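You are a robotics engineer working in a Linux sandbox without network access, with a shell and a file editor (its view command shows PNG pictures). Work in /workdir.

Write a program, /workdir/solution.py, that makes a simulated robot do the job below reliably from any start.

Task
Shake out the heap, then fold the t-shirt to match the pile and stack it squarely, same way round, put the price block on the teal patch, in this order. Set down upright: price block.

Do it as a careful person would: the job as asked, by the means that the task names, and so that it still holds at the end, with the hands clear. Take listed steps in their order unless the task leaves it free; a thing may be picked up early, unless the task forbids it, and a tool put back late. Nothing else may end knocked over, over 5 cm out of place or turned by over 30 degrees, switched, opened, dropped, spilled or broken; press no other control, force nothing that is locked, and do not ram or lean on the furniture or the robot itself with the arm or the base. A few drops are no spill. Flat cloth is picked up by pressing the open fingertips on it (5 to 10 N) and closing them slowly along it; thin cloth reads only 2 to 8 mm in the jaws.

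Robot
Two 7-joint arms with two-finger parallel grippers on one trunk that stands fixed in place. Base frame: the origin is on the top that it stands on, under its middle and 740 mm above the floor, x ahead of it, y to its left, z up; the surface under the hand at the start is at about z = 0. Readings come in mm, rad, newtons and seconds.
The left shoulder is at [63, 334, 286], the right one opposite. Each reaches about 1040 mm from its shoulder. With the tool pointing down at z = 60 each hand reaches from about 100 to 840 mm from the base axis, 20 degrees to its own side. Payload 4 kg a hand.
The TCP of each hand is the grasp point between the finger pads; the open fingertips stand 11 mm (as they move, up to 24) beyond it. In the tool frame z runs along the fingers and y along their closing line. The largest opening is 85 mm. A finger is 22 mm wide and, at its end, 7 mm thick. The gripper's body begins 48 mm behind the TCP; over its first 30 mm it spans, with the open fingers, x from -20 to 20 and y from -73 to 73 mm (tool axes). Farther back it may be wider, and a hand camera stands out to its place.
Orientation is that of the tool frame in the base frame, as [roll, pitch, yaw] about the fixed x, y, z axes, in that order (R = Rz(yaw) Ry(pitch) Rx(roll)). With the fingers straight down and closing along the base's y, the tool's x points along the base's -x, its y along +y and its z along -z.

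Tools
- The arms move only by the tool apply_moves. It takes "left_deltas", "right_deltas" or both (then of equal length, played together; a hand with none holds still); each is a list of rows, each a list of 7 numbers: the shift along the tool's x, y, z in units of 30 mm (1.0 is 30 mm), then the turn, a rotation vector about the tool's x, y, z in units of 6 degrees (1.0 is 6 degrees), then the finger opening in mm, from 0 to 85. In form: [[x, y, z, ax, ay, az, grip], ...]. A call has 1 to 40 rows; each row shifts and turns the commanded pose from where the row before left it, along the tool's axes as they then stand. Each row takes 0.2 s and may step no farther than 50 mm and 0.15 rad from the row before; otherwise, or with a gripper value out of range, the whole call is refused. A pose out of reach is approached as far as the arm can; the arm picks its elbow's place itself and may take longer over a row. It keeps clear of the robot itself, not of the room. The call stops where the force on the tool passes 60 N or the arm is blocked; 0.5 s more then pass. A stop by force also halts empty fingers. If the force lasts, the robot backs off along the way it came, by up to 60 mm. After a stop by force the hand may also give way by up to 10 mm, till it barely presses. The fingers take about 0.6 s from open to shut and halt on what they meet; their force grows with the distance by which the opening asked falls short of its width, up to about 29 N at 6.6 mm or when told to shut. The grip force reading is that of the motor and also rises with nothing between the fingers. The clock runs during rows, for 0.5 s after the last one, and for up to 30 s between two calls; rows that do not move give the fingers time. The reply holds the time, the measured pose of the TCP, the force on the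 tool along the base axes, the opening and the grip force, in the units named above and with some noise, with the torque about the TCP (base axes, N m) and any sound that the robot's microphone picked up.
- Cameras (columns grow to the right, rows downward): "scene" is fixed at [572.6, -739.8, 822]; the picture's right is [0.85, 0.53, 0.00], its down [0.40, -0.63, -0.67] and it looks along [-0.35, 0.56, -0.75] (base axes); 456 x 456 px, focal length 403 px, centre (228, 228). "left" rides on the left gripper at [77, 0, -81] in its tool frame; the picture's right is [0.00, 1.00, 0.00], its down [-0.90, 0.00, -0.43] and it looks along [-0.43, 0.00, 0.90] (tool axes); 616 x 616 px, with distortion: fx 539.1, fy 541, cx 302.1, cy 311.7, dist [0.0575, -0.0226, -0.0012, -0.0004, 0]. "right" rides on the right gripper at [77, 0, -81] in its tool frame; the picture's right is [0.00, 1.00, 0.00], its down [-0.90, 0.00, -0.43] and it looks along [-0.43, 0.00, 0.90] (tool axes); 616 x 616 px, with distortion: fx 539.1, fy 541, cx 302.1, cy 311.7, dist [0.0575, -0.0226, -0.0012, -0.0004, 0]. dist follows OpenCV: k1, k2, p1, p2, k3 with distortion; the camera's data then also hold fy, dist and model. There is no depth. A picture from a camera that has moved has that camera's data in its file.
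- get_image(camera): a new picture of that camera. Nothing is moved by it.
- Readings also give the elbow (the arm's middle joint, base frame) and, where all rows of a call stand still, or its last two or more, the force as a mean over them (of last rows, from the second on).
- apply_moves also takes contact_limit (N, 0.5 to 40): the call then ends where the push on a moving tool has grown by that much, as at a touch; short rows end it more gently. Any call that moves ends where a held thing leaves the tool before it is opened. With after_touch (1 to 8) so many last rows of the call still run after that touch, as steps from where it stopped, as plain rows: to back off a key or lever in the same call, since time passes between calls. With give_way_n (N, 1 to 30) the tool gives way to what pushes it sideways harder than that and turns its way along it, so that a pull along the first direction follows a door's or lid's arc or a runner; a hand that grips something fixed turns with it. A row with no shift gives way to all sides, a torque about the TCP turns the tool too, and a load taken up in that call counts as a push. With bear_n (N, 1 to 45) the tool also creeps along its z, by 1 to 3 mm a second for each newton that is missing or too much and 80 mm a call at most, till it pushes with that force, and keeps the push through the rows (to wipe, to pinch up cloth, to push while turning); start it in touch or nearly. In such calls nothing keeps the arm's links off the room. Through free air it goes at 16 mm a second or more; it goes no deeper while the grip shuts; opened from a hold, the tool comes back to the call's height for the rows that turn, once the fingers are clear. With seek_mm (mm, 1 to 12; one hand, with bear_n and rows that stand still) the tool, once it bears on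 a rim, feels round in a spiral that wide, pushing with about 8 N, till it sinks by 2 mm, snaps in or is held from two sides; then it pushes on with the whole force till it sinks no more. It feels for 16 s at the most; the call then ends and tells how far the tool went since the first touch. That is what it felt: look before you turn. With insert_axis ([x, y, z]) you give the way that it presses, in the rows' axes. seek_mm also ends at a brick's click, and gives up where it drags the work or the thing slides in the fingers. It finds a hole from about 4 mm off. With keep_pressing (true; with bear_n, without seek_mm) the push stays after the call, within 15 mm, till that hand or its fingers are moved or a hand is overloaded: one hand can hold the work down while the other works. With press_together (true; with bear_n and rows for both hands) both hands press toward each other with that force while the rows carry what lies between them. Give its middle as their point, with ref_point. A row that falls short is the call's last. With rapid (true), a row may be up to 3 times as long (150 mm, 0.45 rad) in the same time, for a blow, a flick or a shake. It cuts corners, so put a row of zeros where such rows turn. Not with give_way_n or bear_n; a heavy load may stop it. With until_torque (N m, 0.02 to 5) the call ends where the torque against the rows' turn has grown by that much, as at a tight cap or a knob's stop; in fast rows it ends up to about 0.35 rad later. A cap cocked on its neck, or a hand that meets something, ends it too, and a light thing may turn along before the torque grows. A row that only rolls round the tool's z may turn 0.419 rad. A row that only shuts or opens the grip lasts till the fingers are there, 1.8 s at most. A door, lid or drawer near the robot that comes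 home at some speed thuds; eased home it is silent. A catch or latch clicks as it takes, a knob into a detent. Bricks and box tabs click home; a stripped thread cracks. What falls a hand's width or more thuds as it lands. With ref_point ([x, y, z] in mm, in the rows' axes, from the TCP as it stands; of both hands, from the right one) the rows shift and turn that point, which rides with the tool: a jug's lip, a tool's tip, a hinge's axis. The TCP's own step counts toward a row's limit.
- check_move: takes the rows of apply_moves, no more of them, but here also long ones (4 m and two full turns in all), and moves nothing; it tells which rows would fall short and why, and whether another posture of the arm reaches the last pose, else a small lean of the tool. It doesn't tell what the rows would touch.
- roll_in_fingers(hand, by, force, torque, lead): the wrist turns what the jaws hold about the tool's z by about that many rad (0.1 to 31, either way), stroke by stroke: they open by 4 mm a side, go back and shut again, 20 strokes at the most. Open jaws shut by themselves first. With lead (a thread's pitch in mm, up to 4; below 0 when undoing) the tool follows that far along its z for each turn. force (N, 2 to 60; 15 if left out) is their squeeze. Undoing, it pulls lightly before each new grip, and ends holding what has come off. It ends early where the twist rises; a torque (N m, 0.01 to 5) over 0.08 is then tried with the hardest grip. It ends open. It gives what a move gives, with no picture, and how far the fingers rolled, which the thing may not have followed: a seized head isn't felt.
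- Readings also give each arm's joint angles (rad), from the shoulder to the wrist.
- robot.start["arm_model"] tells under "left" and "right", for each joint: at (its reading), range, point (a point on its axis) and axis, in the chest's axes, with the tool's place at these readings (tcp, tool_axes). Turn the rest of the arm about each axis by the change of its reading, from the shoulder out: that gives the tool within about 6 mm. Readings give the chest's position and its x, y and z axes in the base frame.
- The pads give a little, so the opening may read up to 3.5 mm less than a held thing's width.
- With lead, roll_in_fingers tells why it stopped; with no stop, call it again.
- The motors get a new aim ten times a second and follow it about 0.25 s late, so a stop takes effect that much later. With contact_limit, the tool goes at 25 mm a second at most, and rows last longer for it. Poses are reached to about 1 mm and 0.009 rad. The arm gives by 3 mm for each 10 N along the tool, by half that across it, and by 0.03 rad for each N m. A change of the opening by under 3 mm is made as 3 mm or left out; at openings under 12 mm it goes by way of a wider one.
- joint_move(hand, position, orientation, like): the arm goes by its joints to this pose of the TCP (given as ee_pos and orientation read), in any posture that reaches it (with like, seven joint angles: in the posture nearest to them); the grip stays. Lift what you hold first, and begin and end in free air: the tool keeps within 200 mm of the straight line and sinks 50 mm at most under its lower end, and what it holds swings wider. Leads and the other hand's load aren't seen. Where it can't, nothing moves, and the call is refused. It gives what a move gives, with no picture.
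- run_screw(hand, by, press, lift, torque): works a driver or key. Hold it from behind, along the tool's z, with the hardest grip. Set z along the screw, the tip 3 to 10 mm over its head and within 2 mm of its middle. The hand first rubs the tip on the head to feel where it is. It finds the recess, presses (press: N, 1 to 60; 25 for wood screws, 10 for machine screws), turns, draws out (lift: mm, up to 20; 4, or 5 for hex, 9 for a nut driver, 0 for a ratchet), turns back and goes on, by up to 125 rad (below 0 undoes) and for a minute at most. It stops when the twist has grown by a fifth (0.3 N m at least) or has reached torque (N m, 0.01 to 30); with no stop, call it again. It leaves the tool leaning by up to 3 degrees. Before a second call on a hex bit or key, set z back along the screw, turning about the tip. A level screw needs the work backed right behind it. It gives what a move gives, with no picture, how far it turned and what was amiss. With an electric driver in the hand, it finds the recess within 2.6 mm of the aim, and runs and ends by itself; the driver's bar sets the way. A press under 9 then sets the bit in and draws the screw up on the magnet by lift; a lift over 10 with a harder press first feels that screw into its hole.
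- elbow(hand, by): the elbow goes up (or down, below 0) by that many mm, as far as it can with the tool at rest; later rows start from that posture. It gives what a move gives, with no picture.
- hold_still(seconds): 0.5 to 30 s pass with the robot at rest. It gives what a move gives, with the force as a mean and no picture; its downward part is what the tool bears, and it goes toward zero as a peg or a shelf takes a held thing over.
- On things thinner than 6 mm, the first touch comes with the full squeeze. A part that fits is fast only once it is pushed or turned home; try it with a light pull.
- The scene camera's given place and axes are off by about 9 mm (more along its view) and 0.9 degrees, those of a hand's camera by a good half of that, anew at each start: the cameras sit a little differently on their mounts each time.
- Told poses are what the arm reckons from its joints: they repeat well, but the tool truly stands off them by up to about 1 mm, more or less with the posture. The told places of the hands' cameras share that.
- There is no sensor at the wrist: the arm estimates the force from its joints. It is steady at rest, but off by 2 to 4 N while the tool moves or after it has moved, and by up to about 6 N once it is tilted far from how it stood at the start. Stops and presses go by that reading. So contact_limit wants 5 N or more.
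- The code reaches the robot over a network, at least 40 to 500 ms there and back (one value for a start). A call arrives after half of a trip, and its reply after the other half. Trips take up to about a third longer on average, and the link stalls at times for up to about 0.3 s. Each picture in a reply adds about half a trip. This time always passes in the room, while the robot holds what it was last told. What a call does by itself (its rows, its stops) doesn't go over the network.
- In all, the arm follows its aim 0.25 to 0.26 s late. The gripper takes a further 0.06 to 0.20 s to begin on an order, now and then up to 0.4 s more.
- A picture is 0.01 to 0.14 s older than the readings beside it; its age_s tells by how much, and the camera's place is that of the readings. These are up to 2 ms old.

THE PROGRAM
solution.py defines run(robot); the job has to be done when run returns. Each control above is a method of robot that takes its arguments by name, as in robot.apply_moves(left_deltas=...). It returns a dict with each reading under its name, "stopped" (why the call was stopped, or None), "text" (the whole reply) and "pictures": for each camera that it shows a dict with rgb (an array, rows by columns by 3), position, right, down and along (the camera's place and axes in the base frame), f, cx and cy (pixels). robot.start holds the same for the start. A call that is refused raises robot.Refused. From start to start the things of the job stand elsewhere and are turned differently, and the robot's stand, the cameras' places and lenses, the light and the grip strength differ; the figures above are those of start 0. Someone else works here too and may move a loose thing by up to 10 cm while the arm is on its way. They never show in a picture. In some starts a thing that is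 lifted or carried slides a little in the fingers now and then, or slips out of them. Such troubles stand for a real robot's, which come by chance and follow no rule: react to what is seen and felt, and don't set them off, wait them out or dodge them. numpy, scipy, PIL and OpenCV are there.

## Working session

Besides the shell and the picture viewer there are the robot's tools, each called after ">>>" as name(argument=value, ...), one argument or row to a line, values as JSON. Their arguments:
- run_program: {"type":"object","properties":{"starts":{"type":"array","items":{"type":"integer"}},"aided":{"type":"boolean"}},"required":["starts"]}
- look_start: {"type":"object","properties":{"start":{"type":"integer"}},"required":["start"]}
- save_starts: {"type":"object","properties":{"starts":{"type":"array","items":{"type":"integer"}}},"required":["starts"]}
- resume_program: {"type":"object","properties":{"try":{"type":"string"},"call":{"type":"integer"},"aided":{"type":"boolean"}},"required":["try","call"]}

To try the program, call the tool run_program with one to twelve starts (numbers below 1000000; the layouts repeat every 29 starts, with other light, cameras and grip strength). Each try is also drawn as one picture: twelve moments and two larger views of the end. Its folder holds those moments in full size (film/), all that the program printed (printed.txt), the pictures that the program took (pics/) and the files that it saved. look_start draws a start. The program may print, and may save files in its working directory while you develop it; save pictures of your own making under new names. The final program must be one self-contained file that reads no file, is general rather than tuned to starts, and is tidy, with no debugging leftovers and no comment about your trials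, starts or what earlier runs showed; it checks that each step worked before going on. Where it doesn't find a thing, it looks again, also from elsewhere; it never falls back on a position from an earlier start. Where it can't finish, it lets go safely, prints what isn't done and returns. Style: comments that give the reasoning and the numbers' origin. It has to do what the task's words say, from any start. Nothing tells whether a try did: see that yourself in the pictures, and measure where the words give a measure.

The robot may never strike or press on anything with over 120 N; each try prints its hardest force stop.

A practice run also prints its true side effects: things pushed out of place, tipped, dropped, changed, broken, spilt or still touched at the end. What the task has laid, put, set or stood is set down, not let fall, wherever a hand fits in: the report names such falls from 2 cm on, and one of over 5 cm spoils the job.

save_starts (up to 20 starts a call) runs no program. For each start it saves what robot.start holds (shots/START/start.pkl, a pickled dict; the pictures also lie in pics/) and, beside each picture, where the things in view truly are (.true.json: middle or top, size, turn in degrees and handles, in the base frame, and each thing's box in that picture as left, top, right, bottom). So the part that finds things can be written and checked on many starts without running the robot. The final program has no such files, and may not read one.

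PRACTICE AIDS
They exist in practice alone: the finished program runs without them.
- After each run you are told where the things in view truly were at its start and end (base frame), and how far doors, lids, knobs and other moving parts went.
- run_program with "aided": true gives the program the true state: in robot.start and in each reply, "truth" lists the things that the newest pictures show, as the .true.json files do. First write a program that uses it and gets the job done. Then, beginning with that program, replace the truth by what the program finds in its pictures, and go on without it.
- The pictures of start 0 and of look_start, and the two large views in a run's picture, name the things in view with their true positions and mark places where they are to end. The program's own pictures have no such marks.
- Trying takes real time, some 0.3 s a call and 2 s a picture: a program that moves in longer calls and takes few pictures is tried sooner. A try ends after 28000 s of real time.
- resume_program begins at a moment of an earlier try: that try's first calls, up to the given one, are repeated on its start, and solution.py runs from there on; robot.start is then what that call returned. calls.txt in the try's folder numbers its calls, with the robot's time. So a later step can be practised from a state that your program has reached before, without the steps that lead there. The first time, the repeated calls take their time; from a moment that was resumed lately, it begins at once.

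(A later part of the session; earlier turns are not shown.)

```bash
cd /workdir; cat dev/p2_vision.py dev/p2b_things.py
```

```text
# ---------------------------------------------------------------------------
# Seeing
#
# Pictures are redrawn as maps of a level plane: rows run along x, columns along y.
# ---------------------------------------------------------------------------

CELL = 2.0
MAP_CORNER, MAP_SHAPE = np.array([-160.0, -1060.0]), (560, 860)
MAP_XY = MAP_CORNER + CELL * np.moveaxis(np.indices(MAP_SHAPE), 0, -1)


def project(picture, points):
    offset = np.asarray(points, float) - picture["position"]
    depth = np.maximum(offset @ picture["along"], 1e-3)
    x, y = offset @ picture["right"] / depth, offset @ picture["down"] / depth
    k1, k2, p1, p2, _ = picture.get("dist", (0, 0, 0, 0, 0))
    r2 = np.minimum(x * x + y * y, 1.2)  # the lens model only holds within the picture
    gain = 1 + k1 * r2 + k2 * r2 * r2
    x, y = (x * gain + 2 * p1 * x * y + p2 * (r2 + 2 * x * x),
            y * gain + p1 * (r2 + 2 * y * y) + 2 * p2 * x * y)
    return np.stack([picture["cx"] + picture["f"] * x,
                     picture["cy"] + picture.get("fy", picture["f"]) * y], -1)


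def disc(radius):
    size = 2 * int(round(radius / CELL)) + 1
    return cv2.getStructuringElement(cv2.MORPH_ELLIPSE, (size, size))


def morph(mask, operation, radius):
    return cv2.morphologyEx(mask.astype(np.uint8), operation, disc(radius)) > 0


def distance_to(mask):
    return np.minimum(cv2.distanceTransform((~mask).astype(np.uint8), cv2.DIST_L2, 5), 1000) * CELL


def grown(mask, radius):
    return distance_to(mask) <= radius


def blobs(mask, least_area):
    """The connected parts of at least that many square mm, the largest first."""
    count, labels, stats, _ = cv2.connectedComponentsWithStats(mask.astype(np.uint8))
    order = 1 + np.argsort(-stats[1:count, cv2.CC_STAT_AREA])
    return [labels == i for i in order if stats[i, cv2.CC_STAT_AREA] * CELL ** 2 >= least_area]


def area(mask):
    return np.count_nonzero(mask) * CELL ** 2


def middle(mask):
    return MAP_XY[mask].mean(0)


def outline(mask):
    contours, _ = cv2.findContours(mask.astype(np.uint8), cv2.RETR_EXTERNAL, cv2.CHAIN_APPROX_NONE)
    return MAP_CORNER + CELL * max(contours, key=len)[:, 0, ::-1]


def polygon(corners):
    mask = np.zeros(MAP_SHAPE, np.uint8)
    cv2.fillPoly(mask, [np.round((np.asarray(corners) - MAP_CORNER) / CELL)[:, ::-1].astype(np.int32)], 1)
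    return mask > 0


def value_at(layer, points):
    index = np.round((np.asarray(points) - MAP_CORNER) / CELL).astype(int)
    return layer[np.clip(index[..., 0], 0, MAP_SHAPE[0] - 1), np.clip(index[..., 1], 0, MAP_SHAPE[1] - 1)]


class View:
    """One picture as a map at a height, with its colours told apart.

    Colours are the logarithms of red/green and green/blue, less those of the grey table in the
    same camera, which takes out light and colour cast. In these terms the shirts are
    (0.15, 0.65), the floor (0.2, 0.22), the board (0.31, 0.25), the price block (0.27, 0.4),
    kraft card (0.2, 0.42) and teal (-0.64, 0)."""

    def __init__(self, picture, grey=None, height=4.0):
        self.picture, self.height = picture, height
        pixels = project(picture, np.dstack([MAP_XY, np.full(MAP_SHAPE, height)])).astype(np.float32)
        rgb = picture["rgb"].astype(np.float32)
        clear = np.ones(rgb.shape[:2], np.uint8)
        if "dist" in picture:  # the hand's own fingers are the dark parts low in the picture
            dark = rgb.max(2) < 0.55 * np.percentile(rgb[..., 1], 70)
            dark[:int(0.57 * len(dark))] = False
            dark = cv2.morphologyEx(dark.astype(np.uint8), cv2.MORPH_OPEN, np.ones((7, 7), np.uint8))
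            _, labels = cv2.connectedComponents(dark)
            for label in set(labels[-1]) - {0}:
                hull = cv2.convexHull(cv2.findNonZero((labels == label).astype(np.uint8)))
                cv2.fillPoly(clear, [hull], 0)
            clear = cv2.erode(clear, np.ones((9, 9), np.uint8))
        self.seen = cv2.remap(clear, pixels[..., 0], pixels[..., 1], cv2.INTER_NEAREST) > 0
        self.rgb = cv2.remap(cv2.GaussianBlur(rgb, (0, 0), 0.7), pixels[..., 0], pixels[..., 1], cv2.INTER_LINEAR)
        logs = np.log(self.rgb + 4)
        colour = logs[..., :2] - logs[..., 1:]
        self.light = logs[..., 1]
        self.grey = self._table_colour(colour) if grey is None else grey
        red, yellow = np.moveaxis(colour - self.grey, -1, 0)
        self.table = self.seen & (np.hypot(red, yellow) < 0.11) & (self.rgb[..., 1] > 55)
        self.yellow = self.seen & (yellow > 0.3) & (yellow - 1.5 * red > 0.23) & (red > -0.2)
        self.teal = self.seen & (red < -0.3) & (self.rgb[..., 1] > 45)
        self.orange = self.seen & ~self.yellow & (red > 0.13) & (yellow > 0.28)

    def _table_colour(self, colour):
        """The commonest pale colour within reach in front of the robot."""
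        near = self.seen & (MAP_XY[..., 0] > 110) & (MAP_XY[..., 0] < 520) & (np.abs(MAP_XY[..., 1] + 100) < 600)
        pale = colour[near & (np.abs(colour - 0.1) < 0.25).all(-1) & (self.rgb[..., 1] > 70)]
        if len(pale) < 500:
            raise Trouble("the table is not in the picture")
        grey = np.median(pale, 0)
        for radius in (0.2, 0.1, 0.06):
            close = np.linalg.norm(pale - grey, axis=1) < radius
            grey = np.median(pale[close], 0) if close.any() else grey
        return grey

    def whole(self, shape):
        """Whether no part of the shape is cut off by the picture's edge or a finger."""
        return area(grown(shape, 5) & ~self.seen) < 40

    def creases(self):
        """Narrow shadows a quarter darker than the cloth beside them; a mere ripple is paler."""
        return cv2.morphologyEx(cv2.GaussianBlur(self.light, (0, 0), 1), cv2.MORPH_BLACKHAT, disc(14)) > 0.25

    def covered_by(self, corners, top):
        """The part of the map that a thing with this ground plan and height hides."""
        camera = self.picture["position"]
        raised = camera[:2] + (corners - camera[:2]) * (camera[2] - self.height) / (camera[2] - top)
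        return polygon(cv2.convexHull(np.vstack([corners, raised]).astype(np.float32))[:, 0])

    def garments(self, leave_out=False):
        """Yellow things the size of a shirt, with their prints filled in."""
        cloth = morph(self.yellow & np.logical_not(leave_out), cv2.MORPH_OPEN, 2)
        printed = self.teal & grown(cloth, 25)
        found = []
        for part in blobs(morph(cloth, cv2.MORPH_CLOSE, 2), 4000):
            hull = polygon(cv2.convexHull(outline(part).astype(np.float32))[:, 0])
            part = morph(part | (printed & hull), cv2.MORPH_CLOSE, 4)
            found.append(ndimage.binary_fill_holes(part))
        return found


def find_hem(shape, light):
    """The two hem corners if the hem lies out in the open: a straight edge of the body's width,
    with straight sides square to it. Its stitching tells it from a fold."""
    points = outline(shape)
    corners = cv2.approxPolyDP(points.astype(np.float32), 9, True)[:, 0]
    inside = cv2.distanceTransform(shape.astype(np.uint8), cv2.DIST_L2, 5) * CELL
    outside = cv2.distanceTransform((~shape).astype(np.uint8), cv2.DIST_L2, 5) * CELL
    off_edge = np.maximum(inside, outside) - CELL
    best = None
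    for a, b in itertools.permutations(corners, 2):
        length, along = np.linalg.norm(b - a), unit(b - a)
        inward = left_of(along)
        if not 0.84 * BODY_WIDTH < length < 1.06 * BODY_WIDTH or (middle(shape) - a) @ inward < 70:
            continue
        hem = a + np.linspace(0.03, 0.97, 40)[:, None] * (b - a)
        misfit = [value_at(off_edge, hem).max()]
        for corner in (a, b):
            misfit.append(min(value_at(off_edge, corner + np.linspace(10, 110, 12)[:, None]
                                       * heading(bearing(inward) + skew)).max() for skew in range(-15, 16, 5)))
        if misfit[0] > 16 or max(misfit[1:]) > 12:
            continue
        cost = sum(misfit) + 0.1 * abs(length - BODY_WIDTH) - 250 * stitching(inside, light, hem, inward)
        if best is None or cost < best[0]:
            best = cost, a, b
    return None if best is None else (best[1].astype(float), best[2].astype(float))


def stitching(inside, light, edge, inward):
    """How much darker than its surroundings the darkest line 10 to 24 mm within an edge is."""
    patch = edge[4:-4, None] + np.arange(-12.0, 50, CELL)[None, :, None] * inward
    patch = np.repeat(patch, 5, 0) + np.tile(np.arange(-2, 3)[:, None, None] * CELL * left_of(inward), (len(patch), 1, 1))
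    depth, shade = value_at(inside, patch), value_at(light, patch)
    profile = np.array([np.median(shade[np.abs(depth - d) <= 1]) if (np.abs(depth - d) <= 1).any() else np.nan
                        for d in range(6, 32, 2)])
    return float(np.nan_to_num(np.nanmedian(profile) - np.nanmin(profile[2:10])))


def tip_of(shape, direction_score, inset=16.0):
    """Where to pinch the end of the cloth that scores highest, and the line across it."""
    points = outline(shape)
    end = points[np.argmax(direction_score(points))]
    distance = np.linalg.norm(MAP_XY - end, axis=-1)
    outward = unit(end - middle(shape & (distance < 60)))
    near = shape & (distance < 1.7 * inset)
    return middle(near), left_of(outward)


def rectangle(shape):
    """Middle, direction of the long side, length and width."""
    centre, (a, b), angle = cv2.minAreaRect(outline(shape).astype(np.float32))
    return np.array(centre), heading(angle if a >= b else angle + 90), max(a, b), min(a, b)


def box(centre, along, length, width):
    return np.array([centre + i * length / 2 * along + j * width / 2 * left_of(along)
                     for i, j in ((1, 1), (-1, 1), (-1, -1), (1, -1))])


def find_pile(view):
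    """Middle, direction from the collar to the fold, length and width of the top shirt."""
    for shape in view.garments():
        centre, along, length, width = rectangle(shape)
        printed = shape & view.teal
        if (view.whole(shape) and 190 < length < 265 and 150 < width < 215
                and area(shape) > 0.87 * length * width and area(printed) > 1000):
            # The chest print lies in the half away from the collar.
            return centre, along * np.sign((middle(printed) - centre) @ along), length, width
    return None


def find_print(view, shape):
    """Where the teal part of the chest print lies, and the way from there to its brown part."""
    teal = morph(shape & view.teal, cv2.MORPH_OPEN, 2)
    brown = shape & ~view.yellow & ~grown(teal, 5) & grown(teal, 75) & (distance_to(~shape) > 5)
    for part in blobs(morph(brown, cv2.MORPH_OPEN, 2), 300):
        return middle(teal), bearing(middle(part) - middle(teal))
    return None


def find_patch(view):
    """Middle and long direction of the one teal thing that is a plain rectangle."""
    for shape in blobs(morph(view.teal, cv2.MORPH_OPEN, 2), 2500):
        _, along, length, width = rectangle(shape)
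        if view.whole(shape) and 65 < length < 95 and 40 < width < 62 and area(shape) > 0.88 * length * width:
            return middle(shape), along
    return None


def find_block(view):
    """Middle and long direction of the block's top, 50 x 26 mm; from aside a flank shows too."""
    for shape in blobs(morph(view.orange, cv2.MORPH_OPEN, 4), 800):
        centre, along, length, width = rectangle(shape)
        around = grown(shape, 10) & ~shape
        if (view.whole(shape) and 42 < length < 72 and 19 < width < 46
                and area(shape) > 0.75 * length * width and area(around & view.yellow) < 0.5 * area(around)):
            return centre, along
    return None


def remounted(picture, error):
    """The picture with its camera shifted and turned, in its own axes, by the mount's error."""
    axes = np.column_stack([picture[name] for name in ("right", "down", "along")])
    right, down, along = (axes @ Rotation.from_rotvec(np.radians(error[3:])).as_matrix()).T
    return {**picture, "position": picture["position"] + axes @ error[:3],
            "right": right, "down": down, "along": along}


def mount_error(sightings, height):
    """The error that makes all sightings of one point agree, given (picture, apparent place)."""
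    def misfit(error):
        places = []
        for picture, place in sightings:
            true, ray = remounted(picture, error), np.array([*place, height]) - picture["position"]
            ray = sum(true[name] * (ray @ picture[name]) for name in ("right", "down", "along"))
            places.append((true["position"] + ray * (height - true["position"][2]) / ray[2])[:2])
        # A sighting is good to about 1 mm; mounts are off by about 6 mm and half a degree.
        return np.r_[(places - np.mean(places, 0)).ravel(), error[:3] / 6, error[3:] / 0.5]

    return optimize.least_squares(misfit, np.zeros(6), loss="soft_l1", f_scale=2).x


def furthest(shape, direction, among=lambda points: True):
    """The point of the outline that lies furthest in a direction."""
    points = outline(shape)
    return points[np.argmax(np.where(among(points), points @ direction, -np.inf))]


class Body:
    """The spread shirt's own axes: up from the middle of the hem, and across to the left."""

    def __init__(self, shape, a, b):
        self.shape, self.width = shape, 0.0
        self.origin, self.up = (a + b) / 2, unit(left_of(b - a))
        for _ in range(2):  # the hem's corners may be curled, so go by the straight sides
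            up, across = self.own(outline(shape)).T
            side, hem = (up > 50) & (up < 220) & (np.abs(across) > 100), (up < 50) & (np.abs(across) < 110)
            if min((side & (across > 0)).sum(), (side & (across < 0)).sum(), hem.sum()) < 30:
                break
            slope, left, right = np.linalg.lstsq(np.c_[up, across > 0, across < 0][side], across[side], rcond=None)[0]
            self.origin, self.width = self.place(np.median(up[hem]), (left + right) / 2), left - right
            self.up = unit(self.up + slope * left_of(self.up))
        up, across = self.own(outline(shape)).T
        self.length = up[np.abs(across) < 100].max(initial=0)

    def own(self, points):
        return (points - self.origin) @ np.array([self.up, left_of(self.up)]).T

    def place(self, up, across):
        return self.origin + up * self.up + across * left_of(self.up)

    def wearers_left(self, view):
        """1 if the shirt lies face down, else -1. With the hem far and the shoulders flopped over
        the print, one can only try the way that keeps the arms uncrossed."""
        face_up = area(self.shape & view.teal) > 600 or (self.up[0] < -0.5 and not self.is_whole())
        return -1 if face_up else 1

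    def hem_grips(self, view):
        """The hem's corners for the left and the right hand, so that the shirt comes to lie face down."""
        left = self.wearers_left(view) * left_of(self.up)
        return [(furthest(self.shape, outward - self.up, lambda points: self.own(points)[:, 0] < 130)
                 + 10 * self.up - 17 * outward, self.up) for outward in (left, -left)]

    def left_sleeve(self, view):
        """Shaken out afresh from this tip, the shirt ends face down."""
        return tip_of(self.shape, lambda points: points @ (self.wearers_left(view) * left_of(self.up) + 0.6 * self.up))

    def is_whole(self):
        return (0.8 < self.width / BODY_WIDTH < 1.1 and self.length > 0.87 * BODY_LENGTH
                and area(self.shape) > 0.75 * BODY_WIDTH * BODY_LENGTH)

    def lies_open(self, view):
        """Square to the robot, face down, at its full size and without a pleat."""
        up, across = np.moveaxis(self.own(MAP_XY), -1, 0)
        back = self.shape & (up > 40) & (up < 385) & (np.abs(across) < 105)  # clear of all seams
        return (self.up[0] > 0.97 and self.width > 0.945 * BODY_WIDTH and self.length > 0.98 * BODY_LENGTH
                and area(self.shape) > 0.93 * BODY_WIDTH * BODY_LENGTH and area(self.shape & view.teal) < 600
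                and area(back & view.creases()) < 200)
```

```bash
cd /workdir; cat dev/p3_job.py
```

```text
# ---------------------------------------------------------------------------
# The job
# ---------------------------------------------------------------------------

PILE_TOP, BOARD_TOP, BLOCK_TOP = 46.0, 6.0, 34.0
PILE_RIM = 38.0  # the height at which the pile's top shirt is widest
PINCH_OPENING, PINCH_FORCE = 36.0, 7.0
LEAST_CLOTH = 0.8  # empty jaws read 0, a pinch of cloth 2 mm or more
CLEAR = 125.0  # a TCP this high keeps the fingertips above the heap, the pile and the block
# Where the left camera looks for a thing that is not where it was first sought.
LOOKOUTS = [(350, 80), (450, -50), (450, 230), (250, 250), (250, -50), (250, 420)]
# The same for the loose shirt, as steps ahead of the pile and to its left.
SHIRT_LOOKOUTS = [(-50, -620), (50, -380), (150, -650), (-200, -620), (-150, -300), (100, -150)]


class Job:
    def __init__(self, robot):
        self.robot, self.arms = robot, Arms(robot)
        self.grey, self.mount = {}, {hand: np.zeros(6) for hand in HANDS}
        self.pile = self.pile_print = self.spot = self.edge = self.shirt_at = None
        self.been_on_pile = False
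        self.rounds = iter(range(50))  # of shaking out, for all attempts together

    # ----- looking

    def rest(self, hand):
        """Where a hand waits: the left one ahead of its shoulder, the right one beyond the work."""
        forward = self.arms.forward
        if hand == "left":
            return np.array([*(SHOULDER[hand][:2] + 370 * forward), 330, 150 + bearing(forward), 0, 0])
        place = SHOULDER[hand][:2] + 370 * forward if self.spot is None else self.spot + [230, -330]
        return np.array([*place, 330, 150, 0, 0])

    def travel(self, goals, opening=85.0):
        """Move empty hands through free air: together if they can, else one after the other."""
        arms = self.arms
        arms.to({h: shifted(arms.end[h], z=CLEAR - arms.end[h][2]) for h in goals if arms.end[h][2] < CLEAR - 10})
        try:
            arms.to(goals, opening).play()
        except Trouble:
            for hand, pose in goals.items():
                try:
                    arms.to({hand: pose}, opening).play()
                except Trouble:
                    arms.swing(hand, pose)
        arms.raise_elbows()

    def look(self, hand, target, distance=620.0, height=4.0, yaw=None):
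        """Look down at the target, with the other hand out of the way."""
        yaw = {"left": 130.0, "right": 165.0}[hand] if yaw is None else yaw
        aside = self.arms.within_reach(OTHER[hand], self.rest(OTHER[hand]))
        self.travel({OTHER[hand]: aside,
                     hand: self.arms.view_pose(hand, np.array([*target, height]), distance, yaw, aside)})
        return self.snap(hand, height)

    def snap(self, hand, height):
        picture = self.robot.get_image(camera=hand)["pictures"][hand]
        view = View(remounted(picture, self.mount[hand]), self.grey.get(hand), height)
        self.grey.setdefault(hand, view.grey)
        return view

    def seek(self, finder, what, height, first, distance):
        for target in [first] + LOOKOUTS:
            try:
                found = finder(self.look("left", target, distance, height))
            except Trouble:
                continue
            if found is not None:
                return found
        raise Trouble(f"the {what} is not to be seen")

    def loose_cloth(self, view):
        return view.garments(view.covered_by(self.around_pile(13), PILE_TOP + 4))

    def around_pile(self, margin):
        centre, along, length, width = self.pile
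        return box(centre, along, length + 2 * margin, width + 2 * margin)

    def find_shirt(self, distance=660.0):
        """The loose shirt's shape, from a picture that shows all of it if there is such a one."""
        centre, along = self.pile[:2]
        targets = [self.shirt_at] + [centre + a * along + b * left_of(along) for a, b in SHIRT_LOOKOUTS]
        best, closer_looks = None, 0
        while targets:
            target = targets.pop(0)
            try:
                view = self.look("right", target + [0.09 * distance, 0], distance)  # the picture ends sooner ahead
            except Trouble:
                continue
            shapes = self.loose_cloth(view)
            if shapes:
                best, cells = (shapes[0], view), MAP_XY[shapes[0]]
                self.shirt_at = (cells.min(0) + cells.max(0)) / 2
                off_aim = np.linalg.norm(self.shirt_at - target)
                if off_aim < (130 if view.whole(shapes[0]) else 25) or closer_looks == 2:
                    break
                targets, closer_looks = [self.shirt_at], closer_looks + 1
        if best is None:
            raise Trouble("the shirt is not to be seen")
        return best

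    # ----- getting to know the table

    def survey(self):
        """The arms start in all sorts of postures, and the pile tells how the table stands."""
        arms = self.arms
        arms.swing("left", arms.view_pose("left", np.array([*LOOKOUTS[0], 0]), 620, 130, arms.pose["right"]))
        pile = find_pile(self.snap("left", PILE_RIM))
        if pile is not None:
            arms.forward = pile[1]
        arms.swing("right", self.rest("right"))
        patch, _ = self.seek(find_patch, "teal patch", BOARD_TOP, LOOKOUTS[0] if pile is None else pile[0], 620)
        self.calibrate("left", patch)
        self.pile = self.seek(find_pile, "pile", PILE_RIM, patch - 130 * arms.forward, 480)
        arms.forward = self.pile[1]
        self.calibrate("right", patch)
        self.choose_spot()

    def calibrate(self, hand, patch):
        """Sight the patch from near and far, from two sides and in several parts of the picture."""
        sightings = []
        for yaw, distance, aside in ((110, 560, 150), (110, 560, -150), (110, 300, 0),
                                     (230, 300, 0), (230, 560, -150), (230, 560, 150)):
            try:
                view = self.look(hand, patch + aside * heading(yaw + 90), distance, BOARD_TOP, yaw)
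            except Trouble:
                continue
            found = find_patch(view)
            if found:
                sightings.append((view.picture, found[0]))
        if len(sightings) >= 3:
            self.mount[hand] = mount_error(sightings, BOARD_TOP)

    def choose_spot(self):
        """Find where the spread shirt fits, its hem toward the robot and near to both arms."""
        free, seen = np.zeros(MAP_SHAPE, bool), np.zeros(MAP_SHAPE, bool)
        centre, along = self.pile[:2]
        for step in (250, 560):
            self.shirt_at = centre + 50 * along - step * left_of(along)
            view = self.look("right", self.shirt_at, 660)
            free, seen = free | view.table, seen | view.seen
            for shape in self.loose_cloth(view)[:1]:
                free, self.shirt_at = free | grown(shape, 8), middle(shape)
        free = morph(free, cv2.MORPH_CLOSE, 6)
        # Lying on the board or the pile is worse than overhanging the table's edge.
        near_pile = grown(polygon(self.around_pile(0)), 125)
        total = cv2.integral(np.where(free, 0, np.where(seen, 1, 0.2)) * np.where(near_pile, 4, 1)) * CELL ** 2
        best = None
        for x, y in itertools.product(range(136, 400, 4), range(-560, -40, 4)):
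            corners = np.array([[x - 10, y - 270], [x + BODY_LENGTH - 10, y + 270]])
            (i0, j0), (i1, j1) = ((corners - MAP_CORNER) / CELL).astype(int)
            cost = (total[i1, j1] - total[i0, j1] - total[i1, j0] + total[i0, j0]) / 100 + 0.4 * (abs(x - 230) - y)
            if best is None or cost < best[0]:
                best = cost, np.array([x, y], float)
        self.spot = best[1]
        ahead, lanes = self.spot[0] + np.arange(200.0, 500, CELL), self.spot[1] + np.arange(-150.0, 151, 30)
        self.edge = ahead[0] + CELL * np.median(value_at(free, np.stack(np.meshgrid(ahead, lanes), -1)).sum(1))

    # ----- handling cloth

    def pinch(self, grips, strictness=0.25, height=0.0, opening=PINCH_OPENING):
        """Press the open fingertips on the cloth and close them slowly along it.
        A grip is a point and the line along which to close, which matters little at a tip."""
        arms = self.arms
        poses = best_together({hand: arms.pinch_poses(hand, np.array([*point, height]), closing, strictness)
                               for hand, (point, closing) in grips.items()})
        aside = {hand: self.rest(hand) for hand in HANDS if hand not in grips}
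        above = {hand: shifted(pose, z=CLEAR - TIP) for hand, pose in poses.items()}
        self.travel({**aside, **dict(sorted(above.items(), reverse=True))}, opening)
        arms.to(above, opening, exact=True)
        arms.to({h: shifted(pose, z=4) for h, pose in poses.items()}, step=30, exact=True).play()
        arms.fingers(poses, *np.linspace(opening, 0, int(round(opening / 12)) + 1), 0)
        arms.play(guarded=True, bear_n=PINCH_FORCE)

    def pinch_edge(self, grips, inward, strictness, height=0.0, opening=PINCH_OPENING):
        """A hand that misses tries again farther in. Returns the grips that held."""
        for _ in range(3):
            self.pinch(grips, strictness, height, opening)
            missed = [hand for hand in grips if self.arms.width(hand) < LEAST_CLOTH]
            if not missed:
                return grips
            self.release(grips)
            grips = {hand: (point + inward * (hand in missed), closing) for hand, (point, closing) in grips.items()}
        raise Trouble("the fingers get no hold of the cloth")

    def check_hold(self, hands):
        for hand in hands:
            if self.arms.width(hand) < LEAST_CLOTH:
                raise Trouble(f"the {hand} hand holds no cloth")

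    def held_at(self, hand):
        pose = self.arms.end[hand]
        return pose[:3] + TIP * pointing(pose[4:])

    def carry(self, points, z, step=48.0, lean=0.0):
        """Queue a move that brings each hand's fingertips to its point, at this height.
        Two hands turn with the line between them."""
        arms, both = self.arms, len(points) == 2
        start = {hand: self.held_at(hand) for hand in points}
        way = {hand: np.array([*point, z]) - start[hand] for hand, point in points.items()}
        legs = int(max(np.linalg.norm(leg) for leg in way.values()) // (3 * step)) + 1
        for leg in range(1, legs + 1):
            tips, turn = {hand: start[hand] + way[hand] * leg / legs for hand in points}, 0.0
            if both:
                turn = bearing(tips["left"] - tips["right"]) - bearing(self.held_at("left") - self.held_at("right"))
            yaws = {hand: np.clip(arms.end[hand][3] + (turn + 180) % 360 - 180, 55, 290) for hand in points}
            leans = LEANS[(LEANS % 6 == 0).all(1)] if both else LEANS
            choices = {hand: arms.tip_poses(hand, tips[hand], yaws[hand], leans, 150, lean) for hand in points}
            try:
                arms.to(best_together(choices), step=step, exact=both)
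            except Trouble:  # the arms come closer on the way than at its end
                arms.to(best_together(choices, 50), step=step, exact=both)

    def release(self, hands, wipe=None, loose=14, lean=0.0):
        """Let go and lift the hands. Given a way to wipe, the fingers first lay the pinched edge flat;
        they then open only once they are up, or a finger would poke into the hem."""
        arms = self.arms
        if wipe is not None:
            arms.fingers(hands, loose, loose, loose)
            self.carry({hand: self.held_at(hand)[:2] + wipe for hand in hands},
                       min(self.held_at(hand)[2] for hand in hands), 12, lean)
            arms.play(guarded=True)  # next to an arm's foot the wipe may have to end early
        if wipe is None or min(arms.grip[hand] for hand in hands) < 14:
            arms.fingers(hands, 15, PINCH_OPENING, PINCH_OPENING)
        arms.to({hand: shifted(arms.end[hand], z=30) for hand in hands}, step=15, exact=True)
        if wipe is not None:
            arms.fingers(hands, 50, 50, 50)
        self.carry({hand: self.held_at(hand)[:2] for hand in hands}, max(self.held_at(hand)[2] for hand in hands) + 70)
        arms.play()

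    def shake(self, hands):
        """Toward the robot and back, since the arms are near the end of their reach."""
        arms = self.arms
        rest = {hand: arms.end[hand] for hand in hands}
        for swing in (-80, 0) * 3:
            arms.to({hand: shifted(pose, x=swing) for hand, pose in rest.items()}, step=140, turn=20, exact=True)
        arms.play(guarded=True, rapid=True)
        self.check_hold(hands)

    def let_go(self):
        """Lay whatever is still held on the bare table, open the hands and lift them."""
        arms = self.arms
        arms.forget()
        holding = [hand for hand in HANDS if arms.grip[hand] == 0 and arms.width(hand) >= LEAST_CLOTH]
        for hand in HANDS:
            if hand not in holding and (arms.pose[hand][2] < CLEAR - 10 or arms.grip[hand] == 0):
                self.try_to(self.release, [hand])
        if holding and max(self.held_at(hand)[2] for hand in holding) > 30:
            self.try_to(self.lay_down, holding)
        if holding:
            self.try_to(self.release, holding)

    def try_to(self, step, *arguments):
        try:
            step(*arguments)
        except Trouble:
            self.arms.forget()

    def lay_down(self, holding):
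        self.shirt_at = self.spot + [200, 0]
        places = np.array([self.held_at(hand) for hand in holding])
        lanes = places[:, 1] - places[:, 1].mean() + self.spot[1] + 100 * (holding == ["left"])
        z = max(places[:, 2].max(), 330)
        self.travel({hand: self.rest(hand) for hand in HANDS if hand not in holding})
        self.carry({hand: place[:2] for hand, place in zip(holding, places)}, z)
        for ahead, z in ((290, z), (60, 8)):
            self.carry({hand: np.array([self.spot[0] + ahead, y]) for hand, y in zip(holding, lanes)}, z)
        self.arms.play()

    # ----- shaking out

    def shake_out(self):
        """Bring the shirt to lie open, face down, with its hem toward the robot.

        Hung from one tip, the shirt's lowest point is the tip diagonally opposite. Held by these two
        and drawn over the table, it shows a third. Held by two neighbouring tips it shows the hem,
        and by the hem's corners it is spread out."""
        held, by_tips, by_hem = [], 0, 0
        for _ in self.rounds:
            try:
                try:
                    shape, view = self.find_shirt()
                except Trouble:
                    if not self.been_on_pile:
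                        raise
                    held, by_tips, by_hem = self.take_off_pile(), 1, 0
                    continue
                body = self.find_body(shape, view, held, by_hem > 0)
                by_tips, by_hem = (by_tips + 1, 0) if body is None else (0, by_hem + 1)
                if body is None and held and by_tips < 7:
                    held = self.spread(*self.next_tips(shape & (MAP_XY[..., 0] < self.edge), held, by_tips))
                elif body is None:
                    held, by_tips = self.hang_from(self.heap_tip()), 1
                elif body.lies_open(view):
                    return body, view
                else:
                    # A tuck that gets caught in the pinches stays, so the hem is only taken twice running.
                    left, right = body.hem_grips(view)
                    if by_hem < 3 and left[0][1] > right[0][1] - 120:  # else the arms would cross
                        held = self.spread(left, right, hem=True)
                    else:
                        held, by_tips, by_hem = self.hang_from(body.left_sleeve(view)), 1, 0
            except Trouble:
                self.let_go()
                held = []
        raise Hopeless("the shirt would not lie open")

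    @staticmethod
    def find_body(shape, view, held, by_hem):
        hem = find_hem(shape, view.light)
        if hem is not None and Body(shape, *hem).width < 1.1 * BODY_WIDTH:
            return Body(shape, *hem)
        # A rolled hem is hard to see, but the hands may just have laid it.
        if len(held) == 2 and (by_hem or abs(np.linalg.norm(held[0] - held[1]) - 0.87 * BODY_WIDTH) < 45):
            body = Body(shape, *held)
            return body if body.is_whole() else None
        return None

    def heap_tip(self):
        """The tip that stands out most, on the side toward the pile. Raised folds seem to shift
        between two views, and so drop out of what the views have in common."""
        toward = unit(self.pile[0] - self.shirt_at)
        aside = self.look("right", self.shirt_at + 130 * toward, 660)
        shape, _ = self.find_shirt(480)
        for other in self.loose_cloth(aside)[:1]:
            common = blobs(shape & (other | ~aside.seen), 0.7 * area(shape))
            shape = common[0] if common else shape
        off_core = np.minimum(distance_to(morph(shape, cv2.MORPH_OPEN, 45)), 200)
        by_pile = grown(polygon(self.around_pile(0)), 70)  # no room there for the hand
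        return tip_of(shape, lambda p: value_at(off_core, p) + 0.8 * p @ toward - 1000 * value_at(by_pile, p))

    @staticmethod
    def next_tips(shape, held, by_tips):
        """The grips for the left and the right hand, given the one or two points last held."""
        left = tip_of(shape, lambda p: p[:, 1] - 0.5 * np.abs(p[:, 0] - held[0][0]))
        if len(held) == 1:
            return left, tip_of(shape, lambda p: np.linalg.norm(p - held[0], axis=1))
        right = tip_of(shape, lambda p: -p[:, 1] - 0.5 * np.abs(p[:, 0] - held[1][0]))
        x, y = (held[0] + held[1]) / 2
        far_left, far_right = (tip_of(shape, lambda p: p[:, 0] + side * 0.6 * p[:, 1]) for side in (1, -1))
        if by_tips > 3 and min(far_left[0][0], far_right[0][0]) > x + 180 and far_left[0][1] - far_right[0][1] > 240:
            return far_left, far_right
        # The far tip goes with the held tip across from it; once with the other, to break a cycle.
        far = tip_of(shape, lambda p: p[:, 0] + 0.35 * np.abs(p[:, 1] - y))
        return (left, far) if (far[0][1] < y) == (by_tips != 5) else (far, right)

    def hang_from(self, grip):
        self.pinch({"right": grip})
        self.check_hold(["right"])
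        return self.lay_out()

    def take_off_pile(self):
        """Held by the front of its collar, the packet falls open. The fingers stay within the pile's
        outline, so that they cannot catch the shirt below."""
        centre, along = self.pile[:2]
        grip = centre - 72 * along + 30 * left_of(along), along
        self.pinch_edge({"right": grip}, 25 * along, 0.8, PILE_TOP + 12, 60)
        # Up first, so as not to drag the pile along, then in a curve well ahead of the right shoulder.
        for place, z in ((centre - 40 * left_of(along), PILE_TOP + 200), (centre + 70 * along - 140 * left_of(along), 490),
                         (self.spot + [340, 100], 520), (self.spot + [340, -100], 520)):
            self.carry({"right": place}, z)
        self.arms.play()
        self.check_hold(["right"])
        return self.lay_out()

    def lay_out(self):
        """Shake the shirt by the one tip that is held and lay it out to the left, that tip first."""
        end, held = self.spot + [190, 220], self.held_at("right")
        start = end - [0, 560]
        self.carry({"right": 0.7 * held[:2] + 0.3 * start}, max(held[2], 180))
        self.carry({"right": start + [40, 0]}, 520)
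        self.arms.play()
        self.shake(["right"])
        for back, z in ((330, 240), (120, 60), (0, 5)):
            self.carry({"right": end - [0, back]}, z)
        self.release(["right"])
        self.shirt_at = self.spot + [190, 0]
        return [end]

    def spread(self, left, right, hem=False):
        """Shake the shirt between both hands and draw it over the table's edge toward the robot,
        which smooths it."""
        self.pinch({"left": left, "right": right}, 0.8 if hem else 0.25)
        self.check_hold(HANDS)
        centre, half = (left[0] + right[0]) / 2, (left[0] - right[0]) / 2
        half *= 1 - (1 if hem else 6) / np.linalg.norm(half)  # pinches across a tip take up some cloth
        self.carry({"left": centre + half, "right": centre - half}, 100)

        def line(x):
            return {hand: np.array([x, self.spot[1] + side * np.linalg.norm(half)]) for hand, side in zip(HANDS, (1, -1))}

        x = self.spot[0] + 26
        far = min(self.edge, x + 470)
        self.carry(line(far - 100), 435)
        self.arms.play()
        self.shake(HANDS)
        if far == self.edge:
            way = (far + 60, 425), (far + 60, 110), (far - 60, 40), (x + 50, 25), (x, 5)
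        else:
            way = (far - 10, 430), (far - 230, 150), (x + 60, 35), (x, 5)
        for ahead, z in way:
            self.carry(line(ahead), z)
        self.release(HANDS, np.array([-38.0, 0]) if hem else None)
        self.shirt_at = self.spot + [210, 0]
        return list(line(x).values())
```

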